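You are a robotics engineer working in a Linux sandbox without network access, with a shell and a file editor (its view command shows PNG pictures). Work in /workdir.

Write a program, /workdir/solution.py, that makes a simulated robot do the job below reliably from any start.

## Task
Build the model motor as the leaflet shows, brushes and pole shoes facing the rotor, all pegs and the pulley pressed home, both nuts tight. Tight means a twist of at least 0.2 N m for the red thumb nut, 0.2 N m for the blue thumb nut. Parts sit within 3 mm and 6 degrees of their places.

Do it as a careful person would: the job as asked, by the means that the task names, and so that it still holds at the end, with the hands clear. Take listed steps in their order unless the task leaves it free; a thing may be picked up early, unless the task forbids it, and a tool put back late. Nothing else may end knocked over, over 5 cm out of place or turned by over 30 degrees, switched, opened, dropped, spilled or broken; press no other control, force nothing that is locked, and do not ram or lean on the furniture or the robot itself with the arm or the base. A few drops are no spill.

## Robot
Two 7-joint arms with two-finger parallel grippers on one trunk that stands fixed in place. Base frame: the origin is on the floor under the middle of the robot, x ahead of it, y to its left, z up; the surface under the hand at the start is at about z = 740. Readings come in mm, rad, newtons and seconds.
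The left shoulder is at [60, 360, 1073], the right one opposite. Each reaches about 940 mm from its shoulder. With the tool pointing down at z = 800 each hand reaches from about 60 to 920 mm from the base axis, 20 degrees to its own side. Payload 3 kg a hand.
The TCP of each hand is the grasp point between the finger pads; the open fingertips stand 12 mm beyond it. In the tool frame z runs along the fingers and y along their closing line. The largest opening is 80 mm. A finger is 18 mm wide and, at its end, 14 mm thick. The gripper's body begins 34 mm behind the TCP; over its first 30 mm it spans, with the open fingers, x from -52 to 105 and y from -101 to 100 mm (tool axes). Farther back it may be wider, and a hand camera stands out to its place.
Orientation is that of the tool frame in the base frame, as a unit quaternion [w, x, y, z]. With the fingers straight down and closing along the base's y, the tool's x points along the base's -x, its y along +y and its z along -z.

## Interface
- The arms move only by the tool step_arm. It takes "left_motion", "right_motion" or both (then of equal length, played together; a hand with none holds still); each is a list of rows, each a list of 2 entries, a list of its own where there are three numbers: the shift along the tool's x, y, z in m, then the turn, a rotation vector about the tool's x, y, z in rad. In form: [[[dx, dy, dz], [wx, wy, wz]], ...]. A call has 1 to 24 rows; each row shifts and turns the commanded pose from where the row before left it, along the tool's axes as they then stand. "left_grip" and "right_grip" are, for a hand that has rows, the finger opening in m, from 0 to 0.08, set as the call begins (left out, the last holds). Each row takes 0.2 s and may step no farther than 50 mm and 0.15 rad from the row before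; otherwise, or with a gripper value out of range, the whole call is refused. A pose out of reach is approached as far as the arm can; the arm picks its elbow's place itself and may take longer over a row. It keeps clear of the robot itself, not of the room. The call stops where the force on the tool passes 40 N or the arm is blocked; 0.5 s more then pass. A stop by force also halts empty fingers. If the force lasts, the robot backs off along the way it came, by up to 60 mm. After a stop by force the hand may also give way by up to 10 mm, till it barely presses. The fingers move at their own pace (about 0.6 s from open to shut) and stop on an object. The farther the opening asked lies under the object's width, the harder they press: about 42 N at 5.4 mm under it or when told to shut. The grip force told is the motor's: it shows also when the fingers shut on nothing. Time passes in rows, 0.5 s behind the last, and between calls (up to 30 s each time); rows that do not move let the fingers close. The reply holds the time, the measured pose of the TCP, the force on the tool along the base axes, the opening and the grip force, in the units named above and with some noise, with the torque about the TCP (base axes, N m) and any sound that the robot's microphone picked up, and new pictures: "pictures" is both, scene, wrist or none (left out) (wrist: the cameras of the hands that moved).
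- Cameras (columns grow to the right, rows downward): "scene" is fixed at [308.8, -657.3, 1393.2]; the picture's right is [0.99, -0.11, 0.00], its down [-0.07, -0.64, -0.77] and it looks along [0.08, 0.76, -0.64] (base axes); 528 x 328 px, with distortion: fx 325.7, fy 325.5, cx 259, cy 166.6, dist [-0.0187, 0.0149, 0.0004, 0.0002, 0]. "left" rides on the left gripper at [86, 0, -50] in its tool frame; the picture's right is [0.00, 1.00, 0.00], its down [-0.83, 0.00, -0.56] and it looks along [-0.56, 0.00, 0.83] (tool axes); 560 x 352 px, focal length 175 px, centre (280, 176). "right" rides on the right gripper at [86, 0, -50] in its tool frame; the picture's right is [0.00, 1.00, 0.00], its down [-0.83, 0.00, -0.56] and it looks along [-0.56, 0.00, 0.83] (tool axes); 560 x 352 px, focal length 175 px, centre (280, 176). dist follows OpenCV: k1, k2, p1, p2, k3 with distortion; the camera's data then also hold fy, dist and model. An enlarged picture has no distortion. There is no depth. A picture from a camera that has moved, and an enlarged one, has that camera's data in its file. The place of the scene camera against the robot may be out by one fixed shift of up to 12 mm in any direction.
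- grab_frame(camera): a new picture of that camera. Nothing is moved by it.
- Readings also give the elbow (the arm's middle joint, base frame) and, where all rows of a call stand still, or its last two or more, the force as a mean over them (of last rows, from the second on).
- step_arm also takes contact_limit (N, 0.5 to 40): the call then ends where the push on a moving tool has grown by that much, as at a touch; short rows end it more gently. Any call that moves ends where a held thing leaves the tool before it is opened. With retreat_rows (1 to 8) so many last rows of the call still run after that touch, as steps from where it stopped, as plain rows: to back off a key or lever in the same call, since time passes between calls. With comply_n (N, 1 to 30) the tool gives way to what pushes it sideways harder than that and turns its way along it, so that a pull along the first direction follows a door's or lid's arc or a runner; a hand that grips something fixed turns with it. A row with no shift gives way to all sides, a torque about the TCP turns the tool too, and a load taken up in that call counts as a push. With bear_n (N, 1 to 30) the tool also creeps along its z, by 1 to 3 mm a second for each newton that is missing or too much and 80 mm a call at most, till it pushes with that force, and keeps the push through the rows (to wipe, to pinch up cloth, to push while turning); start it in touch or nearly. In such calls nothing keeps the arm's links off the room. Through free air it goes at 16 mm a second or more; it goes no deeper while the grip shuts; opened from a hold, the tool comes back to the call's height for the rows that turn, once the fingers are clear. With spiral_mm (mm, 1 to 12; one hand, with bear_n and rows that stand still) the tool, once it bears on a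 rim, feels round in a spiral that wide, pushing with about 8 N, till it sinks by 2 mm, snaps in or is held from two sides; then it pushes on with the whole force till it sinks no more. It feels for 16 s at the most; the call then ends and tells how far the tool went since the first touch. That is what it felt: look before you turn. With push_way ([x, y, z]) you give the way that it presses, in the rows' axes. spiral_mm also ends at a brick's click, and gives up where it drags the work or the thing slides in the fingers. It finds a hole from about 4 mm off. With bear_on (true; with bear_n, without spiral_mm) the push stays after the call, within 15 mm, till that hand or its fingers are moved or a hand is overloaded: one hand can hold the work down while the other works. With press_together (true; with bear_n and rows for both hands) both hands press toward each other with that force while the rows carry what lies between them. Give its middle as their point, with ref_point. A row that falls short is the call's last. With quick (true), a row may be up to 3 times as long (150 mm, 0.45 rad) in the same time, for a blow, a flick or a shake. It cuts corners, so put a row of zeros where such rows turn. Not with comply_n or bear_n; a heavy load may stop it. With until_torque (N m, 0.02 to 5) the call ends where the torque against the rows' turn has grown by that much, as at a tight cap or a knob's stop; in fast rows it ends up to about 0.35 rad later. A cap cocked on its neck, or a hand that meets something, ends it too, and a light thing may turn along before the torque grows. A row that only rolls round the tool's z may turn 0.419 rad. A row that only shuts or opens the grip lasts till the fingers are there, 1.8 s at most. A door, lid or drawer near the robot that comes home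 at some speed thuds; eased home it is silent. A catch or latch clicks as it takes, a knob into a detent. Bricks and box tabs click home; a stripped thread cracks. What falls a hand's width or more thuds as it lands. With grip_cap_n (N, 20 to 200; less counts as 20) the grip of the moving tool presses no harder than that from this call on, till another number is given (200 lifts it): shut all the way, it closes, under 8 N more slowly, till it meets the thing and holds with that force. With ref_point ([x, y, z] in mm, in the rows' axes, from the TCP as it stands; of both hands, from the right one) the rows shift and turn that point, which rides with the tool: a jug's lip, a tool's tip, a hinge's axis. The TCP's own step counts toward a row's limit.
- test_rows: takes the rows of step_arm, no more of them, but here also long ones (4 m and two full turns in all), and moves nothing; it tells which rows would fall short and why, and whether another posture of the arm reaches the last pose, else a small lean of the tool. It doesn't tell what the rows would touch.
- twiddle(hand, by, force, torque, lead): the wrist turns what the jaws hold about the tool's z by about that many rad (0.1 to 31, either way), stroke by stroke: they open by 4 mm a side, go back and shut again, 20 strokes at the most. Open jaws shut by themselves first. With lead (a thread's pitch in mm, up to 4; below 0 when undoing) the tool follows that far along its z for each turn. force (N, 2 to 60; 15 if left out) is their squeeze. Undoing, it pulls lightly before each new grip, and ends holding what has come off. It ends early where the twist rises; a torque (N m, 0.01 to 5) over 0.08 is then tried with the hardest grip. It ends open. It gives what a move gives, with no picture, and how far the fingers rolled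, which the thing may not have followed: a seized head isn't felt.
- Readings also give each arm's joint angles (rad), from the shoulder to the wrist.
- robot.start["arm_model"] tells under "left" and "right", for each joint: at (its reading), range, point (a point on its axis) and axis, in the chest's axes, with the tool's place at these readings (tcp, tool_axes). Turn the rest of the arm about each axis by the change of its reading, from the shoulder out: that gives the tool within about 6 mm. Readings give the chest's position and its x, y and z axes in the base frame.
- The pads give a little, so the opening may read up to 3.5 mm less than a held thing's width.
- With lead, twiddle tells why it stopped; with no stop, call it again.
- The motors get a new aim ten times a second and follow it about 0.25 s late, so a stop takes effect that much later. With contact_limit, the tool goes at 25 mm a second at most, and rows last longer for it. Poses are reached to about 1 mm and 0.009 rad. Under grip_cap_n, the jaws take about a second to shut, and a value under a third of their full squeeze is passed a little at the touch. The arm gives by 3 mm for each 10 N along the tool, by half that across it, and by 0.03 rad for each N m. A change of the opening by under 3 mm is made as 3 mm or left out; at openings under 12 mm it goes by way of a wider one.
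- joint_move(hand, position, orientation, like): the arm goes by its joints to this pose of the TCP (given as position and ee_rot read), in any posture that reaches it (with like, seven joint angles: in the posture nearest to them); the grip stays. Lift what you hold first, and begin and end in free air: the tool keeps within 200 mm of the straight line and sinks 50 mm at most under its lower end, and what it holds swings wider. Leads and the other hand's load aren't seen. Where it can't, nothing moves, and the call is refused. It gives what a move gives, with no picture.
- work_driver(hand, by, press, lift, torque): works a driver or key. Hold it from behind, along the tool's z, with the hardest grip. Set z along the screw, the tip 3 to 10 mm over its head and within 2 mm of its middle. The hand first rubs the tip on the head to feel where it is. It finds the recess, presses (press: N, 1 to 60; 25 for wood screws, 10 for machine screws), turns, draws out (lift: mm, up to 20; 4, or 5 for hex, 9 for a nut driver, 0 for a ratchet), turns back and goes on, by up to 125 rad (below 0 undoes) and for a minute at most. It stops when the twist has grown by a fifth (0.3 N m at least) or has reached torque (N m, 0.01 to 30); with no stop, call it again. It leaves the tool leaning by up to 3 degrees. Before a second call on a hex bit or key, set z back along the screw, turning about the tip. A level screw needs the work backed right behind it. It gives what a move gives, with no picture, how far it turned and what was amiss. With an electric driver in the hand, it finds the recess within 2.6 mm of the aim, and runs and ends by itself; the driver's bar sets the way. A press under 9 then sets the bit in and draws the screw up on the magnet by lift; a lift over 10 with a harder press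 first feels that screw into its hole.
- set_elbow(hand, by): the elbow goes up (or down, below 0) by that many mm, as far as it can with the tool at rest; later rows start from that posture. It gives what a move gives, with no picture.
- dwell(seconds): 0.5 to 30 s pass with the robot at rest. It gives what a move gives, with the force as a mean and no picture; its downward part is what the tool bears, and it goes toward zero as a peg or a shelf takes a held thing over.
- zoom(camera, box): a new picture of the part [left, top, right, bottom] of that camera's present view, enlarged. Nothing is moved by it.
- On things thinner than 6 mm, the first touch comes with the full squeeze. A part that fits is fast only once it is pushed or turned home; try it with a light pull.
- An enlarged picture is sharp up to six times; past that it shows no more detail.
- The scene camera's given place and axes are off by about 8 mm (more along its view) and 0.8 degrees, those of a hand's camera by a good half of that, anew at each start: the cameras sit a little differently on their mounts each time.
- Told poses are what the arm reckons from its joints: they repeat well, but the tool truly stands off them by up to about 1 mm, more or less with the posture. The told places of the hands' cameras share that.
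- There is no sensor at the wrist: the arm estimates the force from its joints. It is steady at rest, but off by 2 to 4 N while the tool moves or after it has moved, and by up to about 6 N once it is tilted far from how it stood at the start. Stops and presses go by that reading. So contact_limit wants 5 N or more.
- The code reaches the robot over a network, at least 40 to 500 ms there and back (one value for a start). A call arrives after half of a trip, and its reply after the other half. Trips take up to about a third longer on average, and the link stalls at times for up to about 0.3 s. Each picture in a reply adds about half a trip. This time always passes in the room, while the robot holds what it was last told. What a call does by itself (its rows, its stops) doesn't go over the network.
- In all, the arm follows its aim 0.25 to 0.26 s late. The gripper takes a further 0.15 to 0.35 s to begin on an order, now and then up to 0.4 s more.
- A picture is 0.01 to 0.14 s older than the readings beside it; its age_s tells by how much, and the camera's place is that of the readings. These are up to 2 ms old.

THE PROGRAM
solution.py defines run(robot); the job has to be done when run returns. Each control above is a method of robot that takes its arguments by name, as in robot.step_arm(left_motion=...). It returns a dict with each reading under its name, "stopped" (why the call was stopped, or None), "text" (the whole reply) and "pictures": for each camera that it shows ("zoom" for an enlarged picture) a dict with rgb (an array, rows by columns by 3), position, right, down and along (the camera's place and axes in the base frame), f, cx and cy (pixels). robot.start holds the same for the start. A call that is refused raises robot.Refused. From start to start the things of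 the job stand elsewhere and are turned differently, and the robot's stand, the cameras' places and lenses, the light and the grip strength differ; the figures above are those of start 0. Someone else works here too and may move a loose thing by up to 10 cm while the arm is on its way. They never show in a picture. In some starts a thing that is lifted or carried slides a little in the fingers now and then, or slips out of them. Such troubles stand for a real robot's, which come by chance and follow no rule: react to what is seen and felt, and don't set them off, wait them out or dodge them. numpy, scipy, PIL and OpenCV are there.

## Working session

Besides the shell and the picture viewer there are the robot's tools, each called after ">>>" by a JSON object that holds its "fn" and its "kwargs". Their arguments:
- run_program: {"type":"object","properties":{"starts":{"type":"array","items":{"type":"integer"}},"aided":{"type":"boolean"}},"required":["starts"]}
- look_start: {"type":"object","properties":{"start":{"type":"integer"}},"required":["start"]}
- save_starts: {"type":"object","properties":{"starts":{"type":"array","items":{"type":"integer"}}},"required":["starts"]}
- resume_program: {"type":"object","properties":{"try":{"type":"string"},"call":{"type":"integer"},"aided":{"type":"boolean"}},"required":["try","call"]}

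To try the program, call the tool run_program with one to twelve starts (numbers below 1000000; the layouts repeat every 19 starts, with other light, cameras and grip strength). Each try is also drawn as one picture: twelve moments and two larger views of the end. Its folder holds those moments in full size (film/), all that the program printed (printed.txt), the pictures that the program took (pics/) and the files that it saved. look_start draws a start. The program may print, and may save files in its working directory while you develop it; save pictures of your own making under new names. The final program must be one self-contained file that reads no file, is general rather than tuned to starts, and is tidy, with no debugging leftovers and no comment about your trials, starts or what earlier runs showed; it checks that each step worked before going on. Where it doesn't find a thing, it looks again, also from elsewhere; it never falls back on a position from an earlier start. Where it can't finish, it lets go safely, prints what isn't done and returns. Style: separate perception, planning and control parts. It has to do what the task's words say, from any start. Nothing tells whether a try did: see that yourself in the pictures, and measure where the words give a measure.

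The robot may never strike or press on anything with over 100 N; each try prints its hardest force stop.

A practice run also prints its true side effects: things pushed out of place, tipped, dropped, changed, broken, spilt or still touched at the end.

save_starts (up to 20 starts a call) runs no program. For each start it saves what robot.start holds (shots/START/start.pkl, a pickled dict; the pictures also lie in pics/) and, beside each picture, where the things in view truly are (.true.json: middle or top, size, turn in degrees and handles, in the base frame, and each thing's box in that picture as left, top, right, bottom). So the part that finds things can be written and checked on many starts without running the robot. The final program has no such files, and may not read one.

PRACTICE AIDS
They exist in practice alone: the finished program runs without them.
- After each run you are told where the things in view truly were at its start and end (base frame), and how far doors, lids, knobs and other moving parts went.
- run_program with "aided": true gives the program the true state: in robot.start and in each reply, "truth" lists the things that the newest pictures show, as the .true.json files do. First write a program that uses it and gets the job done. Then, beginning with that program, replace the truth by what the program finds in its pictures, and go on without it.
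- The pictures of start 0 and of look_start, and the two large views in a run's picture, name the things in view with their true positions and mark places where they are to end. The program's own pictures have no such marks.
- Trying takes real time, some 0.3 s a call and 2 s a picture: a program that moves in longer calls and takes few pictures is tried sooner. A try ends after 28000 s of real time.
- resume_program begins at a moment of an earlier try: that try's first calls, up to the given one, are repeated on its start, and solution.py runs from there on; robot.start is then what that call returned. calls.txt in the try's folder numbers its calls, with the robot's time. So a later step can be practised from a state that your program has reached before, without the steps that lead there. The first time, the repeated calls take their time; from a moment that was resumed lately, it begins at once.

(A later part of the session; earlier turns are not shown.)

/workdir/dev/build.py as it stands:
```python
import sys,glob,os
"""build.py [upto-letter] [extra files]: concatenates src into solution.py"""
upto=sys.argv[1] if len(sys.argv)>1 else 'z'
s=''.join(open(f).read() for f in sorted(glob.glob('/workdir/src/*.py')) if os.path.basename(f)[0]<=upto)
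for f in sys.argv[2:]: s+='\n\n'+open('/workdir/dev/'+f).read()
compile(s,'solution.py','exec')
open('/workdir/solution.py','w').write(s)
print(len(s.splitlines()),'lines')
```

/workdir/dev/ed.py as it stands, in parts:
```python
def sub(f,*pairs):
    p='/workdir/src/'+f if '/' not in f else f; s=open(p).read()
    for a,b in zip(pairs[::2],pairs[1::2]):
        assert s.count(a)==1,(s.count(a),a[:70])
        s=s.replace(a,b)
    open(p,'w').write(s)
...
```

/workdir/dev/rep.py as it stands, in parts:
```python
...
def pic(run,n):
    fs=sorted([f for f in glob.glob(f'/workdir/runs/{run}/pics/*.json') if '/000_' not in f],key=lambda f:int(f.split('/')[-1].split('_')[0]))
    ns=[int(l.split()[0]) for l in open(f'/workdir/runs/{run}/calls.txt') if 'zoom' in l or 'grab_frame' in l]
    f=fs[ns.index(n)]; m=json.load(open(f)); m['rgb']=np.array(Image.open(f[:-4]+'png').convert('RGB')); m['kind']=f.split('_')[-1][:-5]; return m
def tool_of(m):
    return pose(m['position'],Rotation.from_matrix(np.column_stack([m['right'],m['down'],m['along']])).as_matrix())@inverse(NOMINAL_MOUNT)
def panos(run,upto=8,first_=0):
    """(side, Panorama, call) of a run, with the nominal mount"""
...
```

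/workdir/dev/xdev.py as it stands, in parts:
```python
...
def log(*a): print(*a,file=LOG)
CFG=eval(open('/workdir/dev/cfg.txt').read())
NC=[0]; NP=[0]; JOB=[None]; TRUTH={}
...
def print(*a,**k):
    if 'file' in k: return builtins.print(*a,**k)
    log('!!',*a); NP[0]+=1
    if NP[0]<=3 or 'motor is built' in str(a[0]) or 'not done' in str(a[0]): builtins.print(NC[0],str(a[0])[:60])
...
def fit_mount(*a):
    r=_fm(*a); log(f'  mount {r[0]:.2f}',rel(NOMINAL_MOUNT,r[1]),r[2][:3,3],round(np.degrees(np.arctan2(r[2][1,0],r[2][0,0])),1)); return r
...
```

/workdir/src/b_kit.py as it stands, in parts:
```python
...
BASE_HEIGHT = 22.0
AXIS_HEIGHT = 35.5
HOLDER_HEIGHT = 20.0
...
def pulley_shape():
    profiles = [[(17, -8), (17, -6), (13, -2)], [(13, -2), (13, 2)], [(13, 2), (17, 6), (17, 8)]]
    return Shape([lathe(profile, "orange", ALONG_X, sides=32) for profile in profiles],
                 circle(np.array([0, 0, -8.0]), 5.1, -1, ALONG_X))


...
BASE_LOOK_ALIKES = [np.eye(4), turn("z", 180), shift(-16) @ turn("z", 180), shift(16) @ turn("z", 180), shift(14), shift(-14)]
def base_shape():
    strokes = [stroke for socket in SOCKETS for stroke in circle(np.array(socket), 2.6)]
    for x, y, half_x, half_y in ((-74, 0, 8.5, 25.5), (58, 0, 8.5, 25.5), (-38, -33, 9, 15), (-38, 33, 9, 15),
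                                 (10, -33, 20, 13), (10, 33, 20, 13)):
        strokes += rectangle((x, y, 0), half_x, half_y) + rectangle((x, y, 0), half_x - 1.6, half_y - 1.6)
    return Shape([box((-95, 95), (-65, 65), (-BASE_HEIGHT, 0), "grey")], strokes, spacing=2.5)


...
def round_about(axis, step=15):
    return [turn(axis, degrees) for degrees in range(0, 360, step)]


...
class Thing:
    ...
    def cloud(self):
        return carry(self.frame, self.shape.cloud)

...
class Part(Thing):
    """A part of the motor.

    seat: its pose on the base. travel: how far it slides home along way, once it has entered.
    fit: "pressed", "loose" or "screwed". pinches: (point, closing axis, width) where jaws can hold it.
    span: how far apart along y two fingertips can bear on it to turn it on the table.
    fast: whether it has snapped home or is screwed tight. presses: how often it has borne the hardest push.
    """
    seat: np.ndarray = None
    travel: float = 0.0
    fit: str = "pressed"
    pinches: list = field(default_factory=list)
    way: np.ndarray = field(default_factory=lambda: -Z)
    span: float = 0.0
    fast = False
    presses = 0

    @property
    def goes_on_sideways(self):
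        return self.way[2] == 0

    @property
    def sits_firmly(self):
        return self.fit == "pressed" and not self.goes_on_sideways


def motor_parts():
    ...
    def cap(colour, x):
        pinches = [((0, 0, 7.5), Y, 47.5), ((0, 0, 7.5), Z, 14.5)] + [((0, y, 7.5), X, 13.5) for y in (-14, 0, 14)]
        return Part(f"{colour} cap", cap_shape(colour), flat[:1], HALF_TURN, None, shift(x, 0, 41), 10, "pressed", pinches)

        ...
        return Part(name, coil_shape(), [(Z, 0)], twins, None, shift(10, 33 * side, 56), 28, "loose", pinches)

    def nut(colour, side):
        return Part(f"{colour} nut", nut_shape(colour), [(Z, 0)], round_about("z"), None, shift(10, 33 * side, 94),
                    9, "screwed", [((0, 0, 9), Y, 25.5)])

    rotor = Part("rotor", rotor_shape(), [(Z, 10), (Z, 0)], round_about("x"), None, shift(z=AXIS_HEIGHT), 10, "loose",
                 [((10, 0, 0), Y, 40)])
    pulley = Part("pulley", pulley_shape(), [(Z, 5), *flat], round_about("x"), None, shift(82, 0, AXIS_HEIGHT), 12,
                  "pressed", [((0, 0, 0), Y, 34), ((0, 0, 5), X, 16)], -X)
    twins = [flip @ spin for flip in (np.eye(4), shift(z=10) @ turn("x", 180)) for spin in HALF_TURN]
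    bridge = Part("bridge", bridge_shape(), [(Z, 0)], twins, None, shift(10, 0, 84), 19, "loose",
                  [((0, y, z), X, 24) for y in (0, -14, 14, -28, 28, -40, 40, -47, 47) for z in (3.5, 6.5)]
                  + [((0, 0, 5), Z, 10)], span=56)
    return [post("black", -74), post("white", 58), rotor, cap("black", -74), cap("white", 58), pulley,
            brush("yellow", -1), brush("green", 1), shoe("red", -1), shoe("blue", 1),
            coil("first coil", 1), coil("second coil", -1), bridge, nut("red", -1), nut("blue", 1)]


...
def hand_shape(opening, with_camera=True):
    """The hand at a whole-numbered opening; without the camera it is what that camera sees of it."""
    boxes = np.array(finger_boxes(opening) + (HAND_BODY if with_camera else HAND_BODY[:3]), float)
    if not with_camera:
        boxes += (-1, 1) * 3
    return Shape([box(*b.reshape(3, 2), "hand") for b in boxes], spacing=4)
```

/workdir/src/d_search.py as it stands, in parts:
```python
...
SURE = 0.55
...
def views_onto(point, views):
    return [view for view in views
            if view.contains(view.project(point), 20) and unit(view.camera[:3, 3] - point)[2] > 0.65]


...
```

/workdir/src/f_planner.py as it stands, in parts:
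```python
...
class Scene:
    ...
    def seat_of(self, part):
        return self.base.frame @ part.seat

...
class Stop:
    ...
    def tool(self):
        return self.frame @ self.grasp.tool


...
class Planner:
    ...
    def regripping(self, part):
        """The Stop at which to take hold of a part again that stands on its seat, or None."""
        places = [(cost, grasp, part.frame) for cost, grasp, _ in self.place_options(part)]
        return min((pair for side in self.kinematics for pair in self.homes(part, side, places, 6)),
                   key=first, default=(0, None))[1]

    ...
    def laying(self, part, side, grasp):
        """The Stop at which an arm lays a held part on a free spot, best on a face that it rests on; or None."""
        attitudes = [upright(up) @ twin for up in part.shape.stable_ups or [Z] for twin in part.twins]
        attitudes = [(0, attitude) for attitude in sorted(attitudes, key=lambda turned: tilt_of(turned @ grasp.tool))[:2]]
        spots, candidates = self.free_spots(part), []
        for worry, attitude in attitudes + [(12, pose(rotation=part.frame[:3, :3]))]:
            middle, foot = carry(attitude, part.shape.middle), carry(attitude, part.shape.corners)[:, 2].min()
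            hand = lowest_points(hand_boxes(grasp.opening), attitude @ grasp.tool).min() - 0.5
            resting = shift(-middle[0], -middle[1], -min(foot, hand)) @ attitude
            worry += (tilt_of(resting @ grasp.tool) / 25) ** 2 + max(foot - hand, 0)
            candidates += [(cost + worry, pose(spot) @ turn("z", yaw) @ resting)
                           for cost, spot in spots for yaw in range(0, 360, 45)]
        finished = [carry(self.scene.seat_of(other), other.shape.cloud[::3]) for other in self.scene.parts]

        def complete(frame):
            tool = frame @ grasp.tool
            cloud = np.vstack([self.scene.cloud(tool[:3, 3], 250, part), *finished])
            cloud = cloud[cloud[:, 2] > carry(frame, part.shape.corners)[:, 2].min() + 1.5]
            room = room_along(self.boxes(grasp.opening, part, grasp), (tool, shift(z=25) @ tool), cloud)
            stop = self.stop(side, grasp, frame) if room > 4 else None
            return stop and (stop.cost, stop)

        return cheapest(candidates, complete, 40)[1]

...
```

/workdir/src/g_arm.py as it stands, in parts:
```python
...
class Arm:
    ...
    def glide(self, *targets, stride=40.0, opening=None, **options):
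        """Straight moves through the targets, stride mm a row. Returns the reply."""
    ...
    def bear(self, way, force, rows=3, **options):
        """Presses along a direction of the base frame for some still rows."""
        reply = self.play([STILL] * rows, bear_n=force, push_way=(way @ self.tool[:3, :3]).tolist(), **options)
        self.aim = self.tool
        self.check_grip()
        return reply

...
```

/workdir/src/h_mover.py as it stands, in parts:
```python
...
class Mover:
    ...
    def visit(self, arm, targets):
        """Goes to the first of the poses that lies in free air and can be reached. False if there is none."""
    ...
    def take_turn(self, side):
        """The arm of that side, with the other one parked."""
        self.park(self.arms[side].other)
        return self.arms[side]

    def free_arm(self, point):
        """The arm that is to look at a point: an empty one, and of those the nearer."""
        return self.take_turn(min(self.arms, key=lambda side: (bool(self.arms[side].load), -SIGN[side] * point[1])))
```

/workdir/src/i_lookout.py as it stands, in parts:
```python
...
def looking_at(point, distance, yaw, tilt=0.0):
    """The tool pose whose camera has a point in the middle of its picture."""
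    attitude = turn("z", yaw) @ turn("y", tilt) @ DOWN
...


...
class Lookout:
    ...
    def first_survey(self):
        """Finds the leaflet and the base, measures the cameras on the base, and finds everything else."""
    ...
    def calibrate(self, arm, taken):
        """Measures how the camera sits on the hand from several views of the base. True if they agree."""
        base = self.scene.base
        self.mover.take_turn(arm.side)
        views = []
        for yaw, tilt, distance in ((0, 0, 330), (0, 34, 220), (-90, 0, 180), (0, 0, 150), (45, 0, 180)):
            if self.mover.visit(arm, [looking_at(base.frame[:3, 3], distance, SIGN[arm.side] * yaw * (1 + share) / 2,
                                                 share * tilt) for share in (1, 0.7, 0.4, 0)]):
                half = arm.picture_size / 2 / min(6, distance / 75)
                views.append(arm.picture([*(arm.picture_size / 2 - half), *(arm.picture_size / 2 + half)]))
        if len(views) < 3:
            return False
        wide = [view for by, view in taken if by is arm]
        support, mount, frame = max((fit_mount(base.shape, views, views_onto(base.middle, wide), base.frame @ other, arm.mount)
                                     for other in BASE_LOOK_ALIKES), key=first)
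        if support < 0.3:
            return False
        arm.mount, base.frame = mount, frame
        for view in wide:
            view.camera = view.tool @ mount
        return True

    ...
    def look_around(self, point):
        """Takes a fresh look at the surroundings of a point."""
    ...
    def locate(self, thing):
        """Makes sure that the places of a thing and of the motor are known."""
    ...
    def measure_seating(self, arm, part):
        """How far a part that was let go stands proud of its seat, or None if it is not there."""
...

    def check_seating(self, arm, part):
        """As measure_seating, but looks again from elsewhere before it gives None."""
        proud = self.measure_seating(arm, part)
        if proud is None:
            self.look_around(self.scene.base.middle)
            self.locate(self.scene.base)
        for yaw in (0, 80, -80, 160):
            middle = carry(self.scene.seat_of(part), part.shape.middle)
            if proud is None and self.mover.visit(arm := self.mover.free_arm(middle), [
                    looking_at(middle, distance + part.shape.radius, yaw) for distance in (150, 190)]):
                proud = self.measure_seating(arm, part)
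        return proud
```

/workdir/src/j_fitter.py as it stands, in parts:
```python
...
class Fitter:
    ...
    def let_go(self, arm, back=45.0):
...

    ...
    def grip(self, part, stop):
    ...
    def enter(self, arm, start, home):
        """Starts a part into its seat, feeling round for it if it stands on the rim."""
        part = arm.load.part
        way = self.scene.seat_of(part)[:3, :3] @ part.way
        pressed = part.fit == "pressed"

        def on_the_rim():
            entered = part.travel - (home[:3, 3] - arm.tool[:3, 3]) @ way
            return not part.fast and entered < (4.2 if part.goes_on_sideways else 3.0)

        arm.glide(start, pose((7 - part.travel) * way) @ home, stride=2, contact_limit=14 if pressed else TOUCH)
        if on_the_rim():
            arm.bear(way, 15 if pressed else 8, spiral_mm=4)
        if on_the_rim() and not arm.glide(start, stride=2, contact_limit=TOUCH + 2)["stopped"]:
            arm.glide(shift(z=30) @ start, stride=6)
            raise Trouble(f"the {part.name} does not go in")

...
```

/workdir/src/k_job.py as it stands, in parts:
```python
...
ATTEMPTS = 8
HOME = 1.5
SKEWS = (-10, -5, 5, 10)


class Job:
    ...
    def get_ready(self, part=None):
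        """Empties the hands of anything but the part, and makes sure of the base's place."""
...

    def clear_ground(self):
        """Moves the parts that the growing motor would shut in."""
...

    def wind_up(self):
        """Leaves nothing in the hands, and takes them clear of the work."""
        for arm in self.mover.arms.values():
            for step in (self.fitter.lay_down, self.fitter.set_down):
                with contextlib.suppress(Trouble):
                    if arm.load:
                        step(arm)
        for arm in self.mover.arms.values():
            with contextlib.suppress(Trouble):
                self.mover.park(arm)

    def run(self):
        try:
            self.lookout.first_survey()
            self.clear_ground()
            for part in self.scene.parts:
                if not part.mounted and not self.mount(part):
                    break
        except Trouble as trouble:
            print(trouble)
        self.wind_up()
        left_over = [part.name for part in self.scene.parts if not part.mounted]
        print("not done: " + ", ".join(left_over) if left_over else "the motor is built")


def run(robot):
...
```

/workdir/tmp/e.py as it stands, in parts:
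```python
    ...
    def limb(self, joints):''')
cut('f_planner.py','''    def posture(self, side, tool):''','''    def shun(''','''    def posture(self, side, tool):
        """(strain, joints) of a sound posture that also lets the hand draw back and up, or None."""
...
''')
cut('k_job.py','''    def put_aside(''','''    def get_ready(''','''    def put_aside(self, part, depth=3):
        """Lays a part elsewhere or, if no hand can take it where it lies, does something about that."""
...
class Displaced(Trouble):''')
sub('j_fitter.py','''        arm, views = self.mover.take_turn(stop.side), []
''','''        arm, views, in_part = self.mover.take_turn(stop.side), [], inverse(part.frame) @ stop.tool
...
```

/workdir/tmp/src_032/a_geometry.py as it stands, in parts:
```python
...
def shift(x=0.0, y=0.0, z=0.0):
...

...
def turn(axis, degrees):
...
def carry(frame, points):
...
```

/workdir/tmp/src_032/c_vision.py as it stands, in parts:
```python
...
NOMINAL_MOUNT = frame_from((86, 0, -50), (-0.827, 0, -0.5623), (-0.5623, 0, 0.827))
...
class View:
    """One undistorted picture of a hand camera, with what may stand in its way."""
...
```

```bash
cd /workdir; cat src/d_search.py
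```

```text
# ======================================================================================
# Perception: finding things in wide views of the table
# ======================================================================================

# Red against green, yellow against blue and log brightness against the white table: (means, spreads).
TONES = {
    "red": ((0.35, 0.19, -0.7), (0.10, 0.08, 0.7)), "orange": ((0.26, 0.30, -0.55), (0.07, 0.07, 0.6)),
    "yellow": ((0.06, 0.29, -0.25), (0.05, 0.08, 0.6)), "green": ((-0.23, 0.03, -0.7), (0.09, 0.07, 0.7)),
    "blue": ((-0.08, -0.26, -0.6), (0.06, 0.07, 0.7)), "black": ((0.0, -0.015, -1.35), (0.04, 0.045, 0.5)),
    "white": ((0.0, -0.01, 0.05), (0.035, 0.04, 0.4)), "metal": ((-0.01, -0.02, -0.3), (0.035, 0.045, 0.6)),
    "grey": ((-0.01, -0.02, -0.25), (0.03, 0.035, 0.4)), "iron": ((0.02, 0.0, -0.65), (0.07, 0.07, 0.6)),
    "brass": ((0.08, 0.27, -0.5), (0.08, 0.11, 0.8)), "copper": ((0.22, 0.24, -0.8), (0.11, 0.10, 0.8)),
    "wood": ((0.07, 0.125, -0.38), (0.035, 0.04, 0.5)),
}
COLOURS = list(TONES)
SLANTS = 8
SURE = 0.55
FIRST_GUESSES, ALL_GUESSES = 7, 22


def sphere(count):
    """Directions spread evenly over the sphere."""
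    z = 1 - (2 * np.arange(count) + 1) / count
    angles = np.arange(count) * np.pi * (3 - np.sqrt(5))
    return np.column_stack([np.sqrt(1 - z * z) * np.cos(angles), np.sqrt(1 - z * z) * np.sin(angles), z])


SIGHT_LINES = sphere(240)


def white_of(rgb):
    """The colour of the white table top in a picture that shows plenty of it."""
    pixels = rgb.reshape(-1, 3).astype(float)
    darkest = pixels.min(axis=1)
    low, high = np.percentile(darkest, [85, 97])
    return pixels[(darkest >= low) & (darkest <= high)].mean(axis=0)


def packed(maps):
    return np.array([np.int8(np.rint(values * FINE)) for values in maps])


class Panorama(View):
    """A wide view with half-sized maps of how well each pixel suits a colour or an edge's slant."""

    def __init__(self, picture, white, tool, mount, hiders=()):
        super().__init__(picture, tool, mount, hiders)
        red, green, blue = (self.smoothed()[::2, ::2] / white).astype(np.float32).transpose(2, 0, 1)
        total = red + green + blue + 0.1
        tones = np.stack([(red - green) / total, ((red + green) / 2 - blue) / total, np.log(total / 3)], axis=-1)
        self.likeness = packed(np.exp(-0.5 * np.sum(((tones - np.float32(mean)) / np.float32(spread)) ** 2, axis=-1))
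                               for mean, spread in TONES.values())
        gx, gy = (slope / FINE for slope in self.slopes)
        xx, yy, xy = np.sum(gx * gx, axis=2), np.sum(gy * gy, axis=2), np.sum(gx * gy, axis=2)
        strength, slant = self.strength(np.sqrt(xx + yy) / 1.5), np.arctan2(2 * xy, xx - yy)
        self.edges = packed(cv2.dilate(strength * np.exp(2.5 * (np.cos(slant - 2 * np.pi * k / SLANTS) - 1)),
                                       np.ones((2, 2)))[::2, ::2] for k in range(SLANTS))
        self.widened = {}

    def half_pixels(self, length):
        """About how many pixels of the maps a length on the table spans."""
        return length * self.focal / 2 / (self.camera[2, 3] - TABLE)

    def near_edges(self, slack):
        """The edge maps, widened by slack mm, and weakened where edges run all ways."""
        slack = max(round(self.half_pixels(slack)), 1)
        if slack not in self.widened:
            kernel = cv2.getStructuringElement(cv2.MORPH_ELLIPSE, (2 * slack - 1, 2 * slack - 1))
            maps = np.array([cv2.GaussianBlur(cv2.dilate(edges / FINE, kernel), (0, 0), 0.8 * slack) for edges in self.edges])
            self.widened[slack] = packed(maps - 0.5 * maps.mean(axis=0))
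        return self.widened[slack]

    def promise(self, shape):
        """High where the shape's colours and edges of several slants come together."""
        reach = self.half_pixels(min(shape.radius, 60))
        promise = cv2.GaussianBlur(self.likeness[COLOURS.index(shape.colours[0])] / FINE, (0, 0), reach / 5)
        for colour in {"brass", "copper"}.intersection(shape.colours):
            patches = cv2.blur(self.likeness[COLOURS.index(colour)] / FINE, (3, 3))
            promise *= 0.1 + np.minimum(cv2.dilate(patches, np.ones((int(2 * reach),) * 2)), 0.6)
        slants = np.array([cv2.blur(edges / FINE, (int(2.2 * reach),) * 2) for edges in self.edges]).clip(0)
        return promise * np.minimum(np.sqrt(np.max(slants[:SLANTS // 2] * slants[SLANTS // 2:], axis=0)), 0.025)

    def look_up(self, maps, layers, in_camera):
        scale = self.focal / 2 / np.maximum(in_camera[..., 2], 1)
        column, row = (np.clip(in_camera[..., k] * scale + (self.centre[k] / 2 + 0.5), 0, maps.shape[2 - k] - 1)
                       .astype(np.int32) for k in (0, 1))
        return maps[layers, row, column].mean(axis=-1) / FINE


@functools.lru_cache(maxsize=None)
def looks_of(shape, sight_line):
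    """Edge and surface samples (about the middle) that show from one of the sight lines, and how telling they are."""
    eye = shape.middle + 400 * SIGHT_LINES[sight_line]
    edges, skin = shape.edges_seen_from(eye), shape.skin_seen_from(eye)
    edges = edges if len(edges) else np.arange(len(shape.edge_points))
    lengths = np.cumsum(shape.edge_weights[edges] * np.linalg.norm(
        np.cross(shape.edge_tangents[edges], SIGHT_LINES[sight_line]), axis=1))
    edges = edges[np.searchsorted(lengths, (np.arange(72) + 0.5) / 72 * lengths[-1])]
    telling = (len(skin) / len(shape.skin_points)) ** 0.3
    skin = skin[np.linspace(0, len(skin) - 1, 32).astype(int)]
    return (shape.edge_points[edges] - shape.middle, shape.edge_tangents[edges], shape.skin_points[skin] - shape.middle,
            np.array([COLOURS.index(colour) for colour in shape.skin_colours[skin]]), telling)


class Templates:
    """A shape in many attitudes, as a panorama would show it near one point."""

    def __init__(self, shape, view, rotations, near):
        self.view = view
        self.eye, self.axes = view.camera[:3, 3], view.camera[:3, :3]
        sight_lines = np.argmax((unit(self.eye - near) @ rotations) @ SIGHT_LINES.T, axis=1)
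        *samples, self.colours, self.telling = map(np.array, zip(*(looks_of(shape, k) for k in sight_lines)))
        self.edges, tangents, self.skin = (np.float32(rows @ rotations.transpose(0, 2, 1) @ self.axes) for rows in samples)
        seen = self.edges + (near - self.eye) @ self.axes
        along = view.pixels(seen + tangents) - view.pixels(seen)
        self.slants = np.rint(np.arctan2(along[..., 0], -along[..., 1]) / np.pi * SLANTS).astype(int) % SLANTS

    def scores(self, attitudes, middles, slack, stride=1):
        """How well edges and colours agree, for pairs of an attitude's index and a place of the middle."""
        view, middles = self.view, np.float32((middles - self.eye) @ self.axes)[:, None]
        some = attitudes, slice(None, None, stride)
        edges = view.look_up(view.near_edges(slack), self.slants[some], middles + self.edges[some])
        colours = view.look_up(view.likeness, self.colours[some], middles + self.skin[some])
        return edges * (0.2 + colours) * self.telling[attitudes]


def attitudes_of(thing, rests, step):
    """Rotations for all headings of the rests, without look-alikes, and the middle's height for each."""
    twins = np.array(thing.twins)[:, :3, :3]
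    rotations, heights = np.empty((0, 3, 3)), []
    for up, lift in rests:
        height = TABLE + lift - np.min((thing.shape.corners - thing.shape.middle) @ up)
        for degrees in np.arange(*thing.headings, step):
            rotation = (turn("z", degrees) @ upright(up))[:3, :3]
            traces = rotations.reshape(-1, 9) @ (rotation @ twins).reshape(-1, 9).T
            if np.all(traces < 1 + 2 * np.cos(np.radians(0.8 * step))):
                rotations = np.vstack([rotations, rotation[None]])
                heights.append(height)
    return rotations, np.array(heights)


def scan(shape, view, spots, rotations, heights, slack):
    """Tries the shape in every attitude on the sight lines to some neighbouring spots; gives (score, pose) pairs."""
    eye = view.camera[:3, 3]
    middles = eye + (spots - eye) * ((heights[:, None] - eye[2]) / (spots[:, 2] - eye[2]))[..., None]
    templates = Templates(shape, view, rotations, middles.mean(axis=(0, 1)))
    attitude, spot = np.indices(middles.shape[:2]).reshape(2, -1)
    for stride, keep in ((5, len(spot) // 25 + 100), (1, 30)):
        scores = np.concatenate([templates.scores(attitude[some], middles[attitude[some], spot[some]], slack, stride)
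                                 for some in np.array_split(np.arange(len(spot)), len(spot) // 8000 + 1)])
        best = np.argsort(-scores)[:keep]
        attitude, spot, scores = attitude[best], spot[best], scores[best]
    return [(score, pose(middles[a, s], rotations[a]) @ pose(-shape.middle)) for score, a, s in zip(scores, attitude, spot)]


def likely_spots(shape, views, area, others, step, count):
    """Free spots of the area where the shape might lie, each with the view that looks most steeply on it."""
    xs, ys = (np.arange(low, high, step) for low, high in area)
    spots = np.stack([*np.meshgrid(xs, ys), np.full((len(ys), len(xs)), TABLE + 10)], axis=-1).reshape(-1, 3)
    steepness, promise = np.zeros((2, len(views), len(spots)))
    for k, view in enumerate(views):
        pixels = view.project(spots)
        whole = view.contains(pixels, 2 * view.half_pixels(min(shape.radius, 60)))
        steepness[k] = unit(view.camera[:3, 3] - spots)[:, 2] * (0.5 * view.contains(pixels) + whole)
        inside = np.flatnonzero(steepness[k] > 0)
        if len(inside):
            promise[k, inside] = view.promise(shape)[tuple((pixels[inside, ::-1] / 2).astype(int).T)]
    chosen = steepness.argmax(axis=0)
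    promise = promise[chosen, np.arange(len(spots))]
    order = np.argsort(-promise)
    order = order[promise[order] > 0.02 * promise.max()]
    for other, frame in others:
        near = np.linalg.norm(spots[order] - carry(frame, other.middle), axis=1) < other.radius + 10
        near[near] = other.depth(carry(inverse(frame), spots[order[near]] - (0, 0, 3))) < -1
        order = order[~near]
    return spots[order[:count]], chosen[order[:count]]


def same_pose(thing, a, b, distance, degrees):
    return (np.linalg.norm(carry(a, thing.shape.middle) - carry(b, thing.shape.middle)) < distance
            and any(gap(a @ twin, b)[1] < degrees for twin in thing.twins))


def is_platform(shape):
    """Whether parts may lie on it: the holders, the rests and the base."""
    return shape.colours[0] in ("wood", "grey")


def onto_platform(shape, frame, view, others):
    """Slides a pose that was guessed on the table up the line of sight, if a platform is under it."""
    middle = carry(frame, shape.middle)
    ray = view.camera[:3, 3] - middle
    lifted = pose(HOLDER_HEIGHT * ray / ray[2]) @ frame
    probe = np.r_[carry(lifted, shape.middle)[:2], TABLE + HOLDER_HEIGHT - 3]
    on_top = any(is_platform(other) and other.depth(carry(inverse(place), probe)) < -3 for other, place in others)
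    return lifted if on_top else frame


def guesses(thing, views, area, others, any_way_up):
    """The best distinct coarse poses of a thing, then the best of further places; each with the view that gave it."""
    shape = thing.shape
    slack = np.clip(shape.radius / 22, 1.5, 5) + any_way_up
    step = np.clip(np.degrees(3 * slack / shape.radius), 16 if any_way_up else 4, 20)
    rests = [(up, 0) for up in sphere(int(40000 / step ** 2))] if any_way_up else thing.rests
    rotations, heights = attitudes_of(thing, rests, step)
    taken = [body for body in others if not (isinstance(thing, Part) and is_platform(body[0]))]
    spots, chosen = likely_spots(shape, views, area, taken, 1.0 + 1.3 * slack, 1500000 // len(rotations))
    cells = np.column_stack([chosen, spots[:, :2] // 70])
    found = []
    for cell in np.unique(cells, axis=0):
        view, here = views[int(cell[0])], spots[np.all(cells == cell, axis=1)]
        found += [(score, frame, view) for score, frame in scan(shape, view, here, rotations, heights, slack)]
    found.sort(key=lambda entry: -entry[0])
    kept = []
    for score, frame, view in found:
        apart = (6 * slack, 30) if len(kept) < FIRST_GUESSES else (12 + shape.radius / 3, 100)
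        if len(kept) < ALL_GUESSES and score > 0.4 * found[0][0] and not any(
                same_pose(thing, frame, other, *apart) for other, _ in kept):
            kept.append((frame, view))
    return [(onto_platform(shape, frame, view, others), view) for frame, view in kept]


def climb(shape, views, frame, steps, count=200):
    """Improves a coarse pose by trying ever smaller random changes; the rows of steps span them."""
    random = np.random.default_rng(0)
    for size in 0.7 ** np.arange(7):
        changes = size * random.normal(size=(count, len(steps))) @ steps
        middle = carry(frame, shape.middle)
        rotations = Rotation.from_rotvec(changes[:, 3:]).as_matrix() @ frame[:3, :3]
        scores = sum(Templates(shape, view, rotations, middle).scores(np.arange(count), middle + changes[:, :3], 3 * size)
                     for view in views)
        frame = about_middle(shape, frame, changes[np.argsort(-scores)[:count // 25]].mean(axis=0))
    return frame


def colour_support(shape, views, frame, others):
    """How well the shape's visible surface has its colours (0 to 1)."""
    values, groups = [np.zeros(1)], [np.array([COLOURS.index(shape.colours[0])])]
    for view in views:
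        index = shape.skin_seen_from(carry(inverse(frame), view.camera[:3, 3]))[::2]
        points = carry(frame, shape.skin_points[index])
        shown = view.shows(points, others)
        columns, rows = (view.project(points[shown]) / 2 + 0.5).astype(int).T
        groups.append(np.array([COLOURS.index(colour) for colour in shape.skin_colours[index[shown]]], int))
        values.append(view.likeness[groups[-1], rows, columns] / FINE)
    values = np.concatenate(values)
    return strict_mean(values, np.ones(len(values)), np.concatenate(groups))


def overlap(shape, frame, others):
    """How deep the shape reaches into the table or into other things; negative: how far it floats above them."""
    points = carry(frame, shape.cloud[::4])
    deepest = TABLE - points[:, 2].min()
    for other, place in others:
        if np.linalg.norm(carry(place, other.middle) - carry(frame, shape.middle)) < other.radius + shape.radius:
            deepest = max(deepest, -other.depth(carry(inverse(place), points)).min())
    return deepest


def out_of_table(shape, frame):
    """The pose, raised by what little it may have sunk into the table."""
    return shift(z=np.clip(TABLE - carry(frame, shape.corners)[:, 2].min(), 0, 2.5)) @ frame


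def belief_in(shape, views, frame, others):
    """0 to 1: how surely the panoramas show the shape at this pose."""
    support, length = edge_support(shape, views, frame, others, 1.2)
    sound = np.interp(overlap(shape, frame, others), (-35, -12, 4, 8), (0, 1, 1, 0))
    sound *= min(length / (1.5 * min(shape.radius, 50)), 1)
    return support * min(colour_support(shape, views, frame, others) / 0.5, 1) * sound


def views_onto(point, views):
    return [view for view in views
            if view.contains(view.project(point), 20) and unit(view.camera[:3, 3] - point)[2] > 0.65]


def sharpen(thing, frame, view, views, others):
    """Fits a coarse pose to all views, both as it lies and free to tilt and rise; gives (belief, pose)."""
    shape, middle = thing.shape, carry(frame, thing.shape.middle)
    views = list(dict.fromkeys([view, *views_onto(middle, views)]))
    steps = np.diag([3, 3, 1, 0.2, 0.2, min(6 / shape.radius, 0.15)])
    lying, poses = [climb(shape, views, frame, steps[[0, 1, 5]], 100)], []
    if isinstance(thing, Part):
        ray = unit(view.camera[:3, 3] - middle)
        free = climb(shape, views, pose(7 * ray) @ frame, np.vstack([steps, [*(9 * ray), 0, 0, 0]]))
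        free = fit_pose(shape, views, free, (2, 2, 3, 5, 5, 3), (3, 2, 1.5, 1.2), others)
        lying.append(thing.rest_near(free, 3.5, 7))
        poses.append((0.0, out_of_table(shape, free)))
    poses += [(0.04, fit_pose(shape, views, place, (2, 2, 0.1, 0.1, 0.1, 2), (3, 2, 1.2), others))
              for place in lying if place is not None]
    return max(((bonus + belief_in(shape, views, place, others), place) for bonus, place in poses), key=first)


def find(thing, views, area, others):
    """The likeliest pose of a thing within an area ((x from, to), (y from, to)), as (belief, pose)."""
    best = (0.0, None)
    for any_way_up in (False, True) if isinstance(thing, Part) else (False,):
        for count, (frame, view) in enumerate(guesses(thing, views, area, others, any_way_up)):
            if count < FIRST_GUESSES or best[0] < SURE + 0.1:
                best = max(best, sharpen(thing, frame, view, views, others), key=first)
        if best[0] > SURE:
            break
    return best
```

```bash
cd /workdir; cp -r src tmp/src_034; cat > dev/t.py <<'EOF'
from rep import *
import time,sys
def data(run):
    P=panos(run); last=P[-1][2]+4
    ns=[int(l.split()[0]) for l in open(f'/workdir/runs/{run}/calls.txt') if 'zoom' in l and int(l.split()[0])>last][:10]
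    out={}
    for side,sel in (('left',ns[:5]),('right',ns[5:])):
        V=[]
        for n in sel:
            m=pic(run,n); t=tool_of(m); V.append(View(m,t,NOMINAL_MOUNT,[(hand_shape(80,False),t)]))
        out[side]=V,[v for s,v,_ in P if s==side]
    return out
shape=base_shape()
for run,xy in (('034_start48',(450,-100)),('034_start43',(550,50)),('034_start46',(450,-100))):
    D=data(run); F=shift(*xy,762)@turn('z',-90)
    for side,(V,W) in D.items():
        W=views_onto(F[:3,3],W); print(run,side)
        for dx in (-12,-8,-4,0,4,8,12):
            t=time.time()
            print(' '.join('%.2f'%fit_mount(shape,V,W,shift(dx,dy)@F,NOMINAL_MOUNT)[0] for dy in (-12,-8,-4,0,4,8,12)),round(time.time()-t,1))
EOF
cd dev && python3 t.py
```

```text
034_start48 left
0.91 0.91 0.91 0.91 0.91 0.25 0.33 3.8
0.91 0.91 0.91 0.91 0.91 0.25 0.33 3.8
0.91 0.91 0.91 0.91 0.91 0.25 0.33 3.7
0.91 0.91 0.91 0.91 0.91 0.25 0.33 3.9
0.35 0.37 0.91 0.91 0.91 0.24 0.29 4.0
0.19 0.21 0.21 0.26 0.24 0.10 0.12 4.0
0.16 0.20 0.20 0.22 0.26 0.10 0.12 3.9
034_start48 right
0.25 0.25 0.25 0.27 0.12 0.11 0.11 3.7
0.35 0.38 0.38 0.31 0.22 0.11 0.12 3.6
0.91 0.91 0.91 0.91 0.91 0.35 0.35 3.9
0.91 0.91 0.91 0.91 0.91 0.35 0.35 4.0
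0.91 0.91 0.91 0.91 0.91 0.35 0.35 3.9
0.91 0.91 0.91 0.91 0.91 0.35 0.35 3.8
0.91 0.91 0.91 0.91 0.91 0.35 0.35 3.9
034_start43 left
0.29 0.86 0.86 0.86 0.86 0.34 0.34 4.4
0.31 0.86 0.86 0.86 0.86 0.34 0.34 4.4
0.31 0.86 0.86 0.86 0.86 0.34 0.34 4.5
0.31 0.86 0.86 0.86 0.86 0.34 0.34 4.4
0.18 0.86 0.86 0.86 0.86 0.34 0.34 4.6
0.11 0.30 0.30 0.30 0.30 0.10 0.10 4.6
0.14 0.26 0.26 0.26 0.26 0.13 0.13 4.6
034_start43 right
0.16 0.18 0.93 0.93 0.93 0.93 0.93 4.7
0.31 0.72 0.93 0.93 0.93 0.93 0.93 4.7
0.28 0.60 0.93 0.93 0.93 0.93 0.93 4.6
0.28 0.20 0.93 0.93 0.93 0.93 0.93 4.7
0.20 0.20 0.21 0.93 0.93 0.93 0.93 4.7
0.19 0.20 0.19 0.25 0.25 0.17 0.18 4.6
0.12 0.20 0.13 0.27 0.27 0.27 0.16 4.7
034_start46 left
0.12 0.13 0.28 0.30 0.30 0.35 0.19 4.2
0.35 0.36 0.89 0.89 0.89 0.89 0.23 4.2
0.36 0.36 0.89 0.89 0.89 0.89 0.89 4.3
0.36 0.36 0.89 0.89 0.89 0.89 0.89 4.3
0.36 0.36 0.89 0.89 0.89 0.89 0.89 4.2
0.36 0.36 0.89 0.89 0.89 0.89 0.89 4.4
0.35 0.36 0.89 0.89 0.89 0.89 0.19 4.4
034_start46 right
0.17 0.24 0.25 0.27 0.27 0.17 0.12 4.1
0.15 0.36 0.36 0.32 0.34 0.27 0.10 4.3
0.31 0.89 0.89 0.89 0.89 0.89 0.31 4.4
0.31 0.89 0.89 0.89 0.89 0.89 0.32 4.4
0.31 0.89 0.89 0.89 0.89 0.89 0.32 4.4
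0.27 0.89 0.89 0.89 0.89 0.89 0.31 4.3
0.28 0.89 0.89 0.89 0.89 0.89 0.32 4.3
```

```bash
cd /workdir; cat > dev/t.py <<'EOF'
import sys; sys.path.insert(0,'/workdir/dev')
from ed import *
sub('i_lookout.py',
'''        support, mount, frame = max((fit_mount(base.shape, views, views_onto(base.middle, wide), base.frame @ other, arm.mount)
                                     for other in BASE_LOOK_ALIKES), key=first)
        if support < 0.3:
            return False
''','''        onto_base, fits = views_onto(base.middle, wide), []
        for offset in itertools.product((0, 12, -12), repeat=2):
            fits += [fit_mount(base.shape, views, onto_base, shift(*offset) @ base.frame @ other, arm.mount)
                     for other in BASE_LOOK_ALIKES]
            support, mount, frame = max(fits, key=first)
            if support > 0.7:
                break
        if support < SURE:
            return False
''',
'''    def check_seating(self, arm, part):
        """As measure_seating, but looks again from elsewhere before it gives None."""
        proud = self.measure_seating(arm, part)
        if proud is None:
            self.look_around(self.scene.base.middle)
            self.locate(self.scene.base)
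        for yaw in (0, 80, -80, 160):
            middle = carry(self.scene.seat_of(part), part.shape.middle)
            if proud is None and self.mover.visit(arm := self.mover.free_arm(middle), [
                    looking_at(middle, distance + part.shape.radius, yaw) for distance in (150, 190)]):
                proud = self.measure_seating(arm, part)
        return proud
''','''    def inspect(self, part):
        """Goes to measure a part's seating, from one side after another till it is seen there."""
        for yaw in (0, 80, -80, 160):
            middle = carry(self.scene.seat_of(part), part.shape.middle)
            arm = self.mover.free_arm(middle)
            if self.mover.visit(arm, [looking_at(middle, distance + part.shape.radius, yaw) for distance in (130, 160, 190)]):
                proud = self.measure_seating(arm, part)
                if proud is not None:
                    return proud
        return None

    def check_seating(self, arm, part):
        """As measure_seating, but looks again from elsewhere before it gives None."""
        proud = self.measure_seating(arm, part)
        if proud is not None:
            return proud
        self.look_around(self.scene.base.middle)
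        self.locate(self.scene.base)
        return self.inspect(part)
''')
sub('j_fitter.py','arm.bear(way, 15 if pressed else 8, spiral_mm=4)','arm.bear(way, 15 if pressed else 8, spiral_mm=2 if part.goes_on_sideways else 4)')
sub('b_kit.py','AXIS_HEIGHT = 35.5','AXIS_HEIGHT = 35.9',
'''    fast: whether''','''    levers: the parts that may be lifted while it is pushed on.
    fast: whether''',
'''    span: float = 0.0
    fast''','''    span: float = 0.0
    levers: list = field(default_factory=list)
    fast''',
'''    pulley = Part("pulley", pulley_shape(), [(Z, 5), *flat], round_about("x"), None, shift(82, 0, AXIS_HEIGHT), 12,
                  "pressed", [((0, 0, 0), Y, 34), ((0, 0, 5), X, 16)], -X)
''','''    caps = [cap("black", -74), cap("white", 58)]
    pulley = Part("pulley", pulley_shape(), [(Z, 5), *flat], round_about("x"), None, shift(82, 0, AXIS_HEIGHT), 12,
                  "pressed", [((0, 0, 0), Y, 34), ((0, 0, 5), X, 16)], -X, levers=caps)
''',
'rotor, cap("black", -74), cap("white", 58), pulley,','rotor, *caps, pulley,')
sub('f_planner.py',
'''        finished = [carry(self.scene.seat_of(other), other.shape.cloud[::3]) for other in self.scene.parts]
''','''        finished = [carry(self.scene.seat_of(other), other.shape.cloud[::3]) for other in self.scene.parts
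                    if self.scene.base.frame is not None]
''')
sub('k_job.py',
'''    def wind_up(self):''','''    def go_over(self, part):
        """Looks again at a part that was home, and counts it as not mounted if it has risen since."""
        part.mounted, proud = False, None
        for _ in range(3):
            try:
                self.get_ready()
                proud = self.lookout.inspect(part)
                break
            except Trouble as trouble:
                print(trouble)
        part.mounted = part.fast = proud is not None and proud < RISEN
        if not part.mounted:
            print(f"the {part.name} is no longer home")

    def build(self):
        self.lookout.first_survey()
        self.clear_ground()
        while part := next((part for part in self.scene.parts if not part.mounted), None):
            if not self.mount(part):
                return
            for other in part.levers:
                self.go_over(other)

    def wind_up(self):''',
'''        try:
            self.lookout.first_survey()
            self.clear_ground()
            for part in self.scene.parts:
                if not part.mounted and not self.mount(part):
                    break
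        except Trouble as trouble:
            print(trouble)
        self.wind_up()
        left_over = [part.name for part in self.scene.parts if not part.mounted]
        print("not done: " + ", ".join(left_over) if left_over else "the motor is built")
''','''        try:
            self.build()
        except Trouble as trouble:
            print(trouble)
        finally:
            self.wind_up()
            left_over = [part.name for part in self.scene.parts if not part.mounted]
            print("not done: " + ", ".join(left_over) if left_over else "the motor is built")
''',
'HOME = 1.5\n','HOME = 1.5\nRISEN = 1.2\n')
EOF
python3 dev/t.py; cat > dev/h1.py <<'EOF'
_b=job.build
def _build():
    for p in job.scene.parts[:6]: p.fast=True
    for o in job.scene.parts[5].levers: job.go_over(o)
    _b()
job.build=_build
EOF
echo "dict(attempts=6,resume='034_start42/ck6',hook='h1.py',stop=6)" > dev/cfg.txt; python3 dev/build.py z xdev.py; awk '$2=="zoom"||$4=="zoom"{print $1}' runs/034_start42/calls.txt | awk '$1>615&&$1<630' | xargs; grep REFUSED runs/034_start42/log.txt | cut -c1-30; sed -n 618,625p runs/034_start42/calls.txt
```

```text
2959 lines
621 622 628
163 joint_move REFUSED it foun
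692 joint_move REFUSED it foun
846 joint_move REFUSED it foun
847 joint_move REFUSED it foun
848 joint_move REFUSED it foun
851 joint_move REFUSED it foun
618 1017.2 s step_arm
619 1019.0 s step_arm
620 1020.3 s dwell
621 1020.5 s zoom
622 1021.0 s zoom
623 1026.7 s step_arm
624 1029.2 s joint_move
625 1033.2 s joint_move
```

>>> {"fn": "resume_program", "kwargs": {"try": "034_start42", "call": 622}}

```text
start 42: the program ran to its end; ended at 1021 s after 12 calls; force stops 0; side effects: none; picture: runs/037_start42/film.png
truly, at the start (base frame, mm): motor rotor middle [340.0, -127.0, 770.0], turned -176.0 degrees; field coil middle [278.0, 4.0, 753.0], turned 162.0 degrees; field coil middle [355.0, -310.0, 753.0], turned 88.0 degrees; steel bridge middle [509.0, -25.0, 745.0], turned -87.0 degrees; black bearing post middle [310.0, 154.0, 747.0], turned -143.0 degrees; white bearing post middle [580.0, -534.0, 747.0], turned 131.0 degrees; black bearing cap middle [581.0, 122.0, 747.0], turned -177.0 degrees; white bearing cap middle [377.0, -546.0, 747.0], turned 84.0 degrees; orange pulley middle [395.0, -470.0, 762.0], turned -175.0 degrees; yellow brush holder middle [601.0, -26.0, 747.0], turned -143.0 degrees; green brush holder middle [292.0, -378.0, 747.0], turned -10.0 degrees; red pole shoe middle [503.0, 249.0, 755.0], turned 57.0 degrees; blue pole shoe middle [554.0, -82.0, 755.0], turned -16.0 degrees; red thumb nut middle [274.0, -90.0, 747.0], turned 2.0 degrees; blue thumb nut middle [619.0, -354.0, 747.0], turned 67.0 degrees; motor parts holder middle [475.0, 55.0, 750.0], turned -90.0 degrees
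truly, at the end (base frame, mm): motor rotor middle [451.0, -153.0, 798.0], turned -179.0 degrees; field coil middle [278.0, 4.0, 753.0], turned 162.0 degrees; field coil middle [355.0, -310.0, 753.0], turned 88.0 degrees; steel bridge middle [529.0, -24.0, 745.0], turned -87.0 degrees; black bearing post middle [451.0, -80.0, 776.0], turned 90.0 degrees; white bearing post middle [452.0, -212.0, 776.0], turned -90.0 degrees; black bearing cap middle [451.0, -81.0, 806.0], turned -90.0 degrees; white bearing cap middle [452.0, -211.0, 806.0], turned 90.0 degrees; orange pulley middle [320.0, -315.0, 748.0], turned 60.0 degrees; yellow brush holder middle [430.0, 190.0, 747.0], turned 83.0 degrees; green brush holder middle [292.0, -378.0, 747.0], turned -10.0 degrees; red pole shoe middle [503.0, 249.0, 755.0], turned 57.0 degrees; blue pole shoe middle [474.0, 44.0, 773.0], turned -90.0 degrees; red thumb nut middle [274.0, -90.0, 747.0], turned 2.0 degrees; blue thumb nut middle [619.0, -354.0, 747.0], turned 67.0 degrees; pocket meter middle [435.0, -690.0, 748.0], turned -85.0 degrees
635 not done: yellow brush holder, green brush holder, red pole
```

```bash
cd /workdir; cut -c1-190 runs/037_start42/log.txt
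```

```text
 625 1004.5 join l  [595.3 304.3 945.1] F [ 0.5 -0.5  0. ] w 61.9 
 626 1006.6 join l  [ 449.3  639.7 1010. ] F [ 1.4 -1.4  0.1] w 61.9 
 627 1010.2 join r  [447.9 -72.5 885.3] F [ 0.5  0.5 -0.2] w 41.8 
  seat 630 proud=0.24 sup 0.55 0.73 base [ 7.1  1.3 -0.1][-0.1  0.1  0.4] felt [ 0.  0. -0.]
 631 1014.8 join r  [ 449.5 -212.9  885.3] F [-1.7  1.7 -0.3] w 41.8 
  seat 634 proud=0.87 sup 0.56 0.74 base [ 0.3 -0.2  0.1][ 0. -0. -0.] felt [ 0. -0.  0.]
== 6 yellow brush holder call 634
 635 1020.6 join r  [ 450.5 -639.1 1010.2] F [ 0.1 -0.6  0.1] w 41.8 
!! not done: yellow brush holder, green brush holder, red pole shoe, blue pole shoe, first coil, second coil, bridge, red nut, blue nut
== end 635 2.35773161
```

```bash
cd /workdir; cat > dev/h1.py <<'EOF'
_b=job.build
def _scan(parts):
    for part in parts:
        part.mounted=False; res=[]
        for yaw in (0,45,90,135,-45,-90,-135):
            middle=carry(job.scene.seat_of(part),part.shape.middle); arm=job.mover.take_turn('right')
            if job.mover.visit(arm,[looking_at(middle,d+part.shape.radius,yaw) for d in (130,160,190)]):
                p=job.lookout.measure_seating(arm,part); res.append((yaw,p and round(float(p),2)))
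        part.mounted=True; log('SCAN',part.name,res)
def _build():
    sc=job.scene
    for p in sc.parts[:6]: p.fast=True
    sc.parts[5].mounted=False; sc.parts[5].frame=None
    job.lookout.inspect(sc.parts[3])
    _scan(sc.parts[3:5])
    cap=sc.parts[4]; cap.mounted=False; cap.frame=sc.seat_of(cap)
    arm=job.fitter.grip(cap,job.planner.regripping(cap)); z=arm.tool[2,3]
    arm.other  # pull
    for k in range(12):
        arm.glide(shift(z=1)@arm.aim)
        if arm.force[2]>-3 and k>3: break
    job.fitter.let_go(arm); cap.mounted=True
    _scan([cap])
    sc.parts[5].mounted=True; sc.parts[5].frame=sc.seat_of(sc.parts[5])
    job.go_over(cap)
    _b()
job.build=_build
EOF
python3 dev/build.py z xdev.py
```

```text
2959 lines
```

>>> {"fn": "resume_program", "kwargs": {"try": "034_start42", "call": 622}}

```text
start 42: the program ran to its end; ended at 1211 s after 131 calls; force stops 0; side effects: none; picture: runs/038_start42/film.png
truly, at the start (base frame, mm): motor rotor middle [340.0, -127.0, 770.0], turned -176.0 degrees; field coil middle [278.0, 4.0, 753.0], turned 162.0 degrees; field coil middle [355.0, -310.0, 753.0], turned 88.0 degrees; steel bridge middle [509.0, -25.0, 745.0], turned -87.0 degrees; black bearing post middle [310.0, 154.0, 747.0], turned -143.0 degrees; white bearing post middle [580.0, -534.0, 747.0], turned 131.0 degrees; black bearing cap middle [581.0, 122.0, 747.0], turned -177.0 degrees; white bearing cap middle [377.0, -546.0, 747.0], turned 84.0 degrees; orange pulley middle [395.0, -470.0, 762.0], turned -175.0 degrees; yellow brush holder middle [601.0, -26.0, 747.0], turned -143.0 degrees; green brush holder middle [292.0, -378.0, 747.0], turned -10.0 degrees; red pole shoe middle [503.0, 249.0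, 755.0], turned 57.0 degrees; blue pole shoe middle [554.0, -82.0, 755.0], turned -16.0 degrees; red thumb nut middle [274.0, -90.0, 747.0], turned 2.0 degrees; blue thumb nut middle [619.0, -354.0, 747.0], turned 67.0 degrees; motor parts holder middle [475.0, 55.0, 750.0], turned -90.0 degrees
truly, at the end (base frame, mm): motor rotor middle [451.0, -154.0, 798.0], turned -180.0 degrees; field coil middle [278.0, 4.0, 753.0], turned 162.0 degrees; field coil middle [355.0, -310.0, 753.0], turned 88.0 degrees; steel bridge middle [529.0, -24.0, 745.0], turned -87.0 degrees; black bearing post middle [451.0, -81.0, 776.0], turned 90.0 degrees; white bearing post middle [452.0, -213.0, 776.0], turned -90.0 degrees; black bearing cap middle [451.0, -81.0, 806.0], turned -90.0 degrees; white bearing cap middle [452.0, -213.0, 806.0], turned 90.0 degrees; orange pulley middle [320.0, -315.0, 748.0], turned 60.0 degrees; yellow brush holder middle [430.0, 190.0, 747.0], turned 83.0 degrees; green brush holder middle [292.0, -378.0, 747.0], turned -10.0 degrees; red pole shoe middle [503.0, 249.0, 755.0], turned 57.0 degrees; blue pole shoe middle [474.0, 44.0, 773.0], turned -90.0 degrees; red thumb nut middle [274.0, -90.0, 747.0], turned 2.0 degrees; blue thumb nut middle [619.0, -354.0, 747.0], turned 67.0 degrees; pocket meter middle [435.0, -690.0, 748.0], turned -85.0 degrees
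754 not done: yellow brush holder, green brush holder, red pole
```

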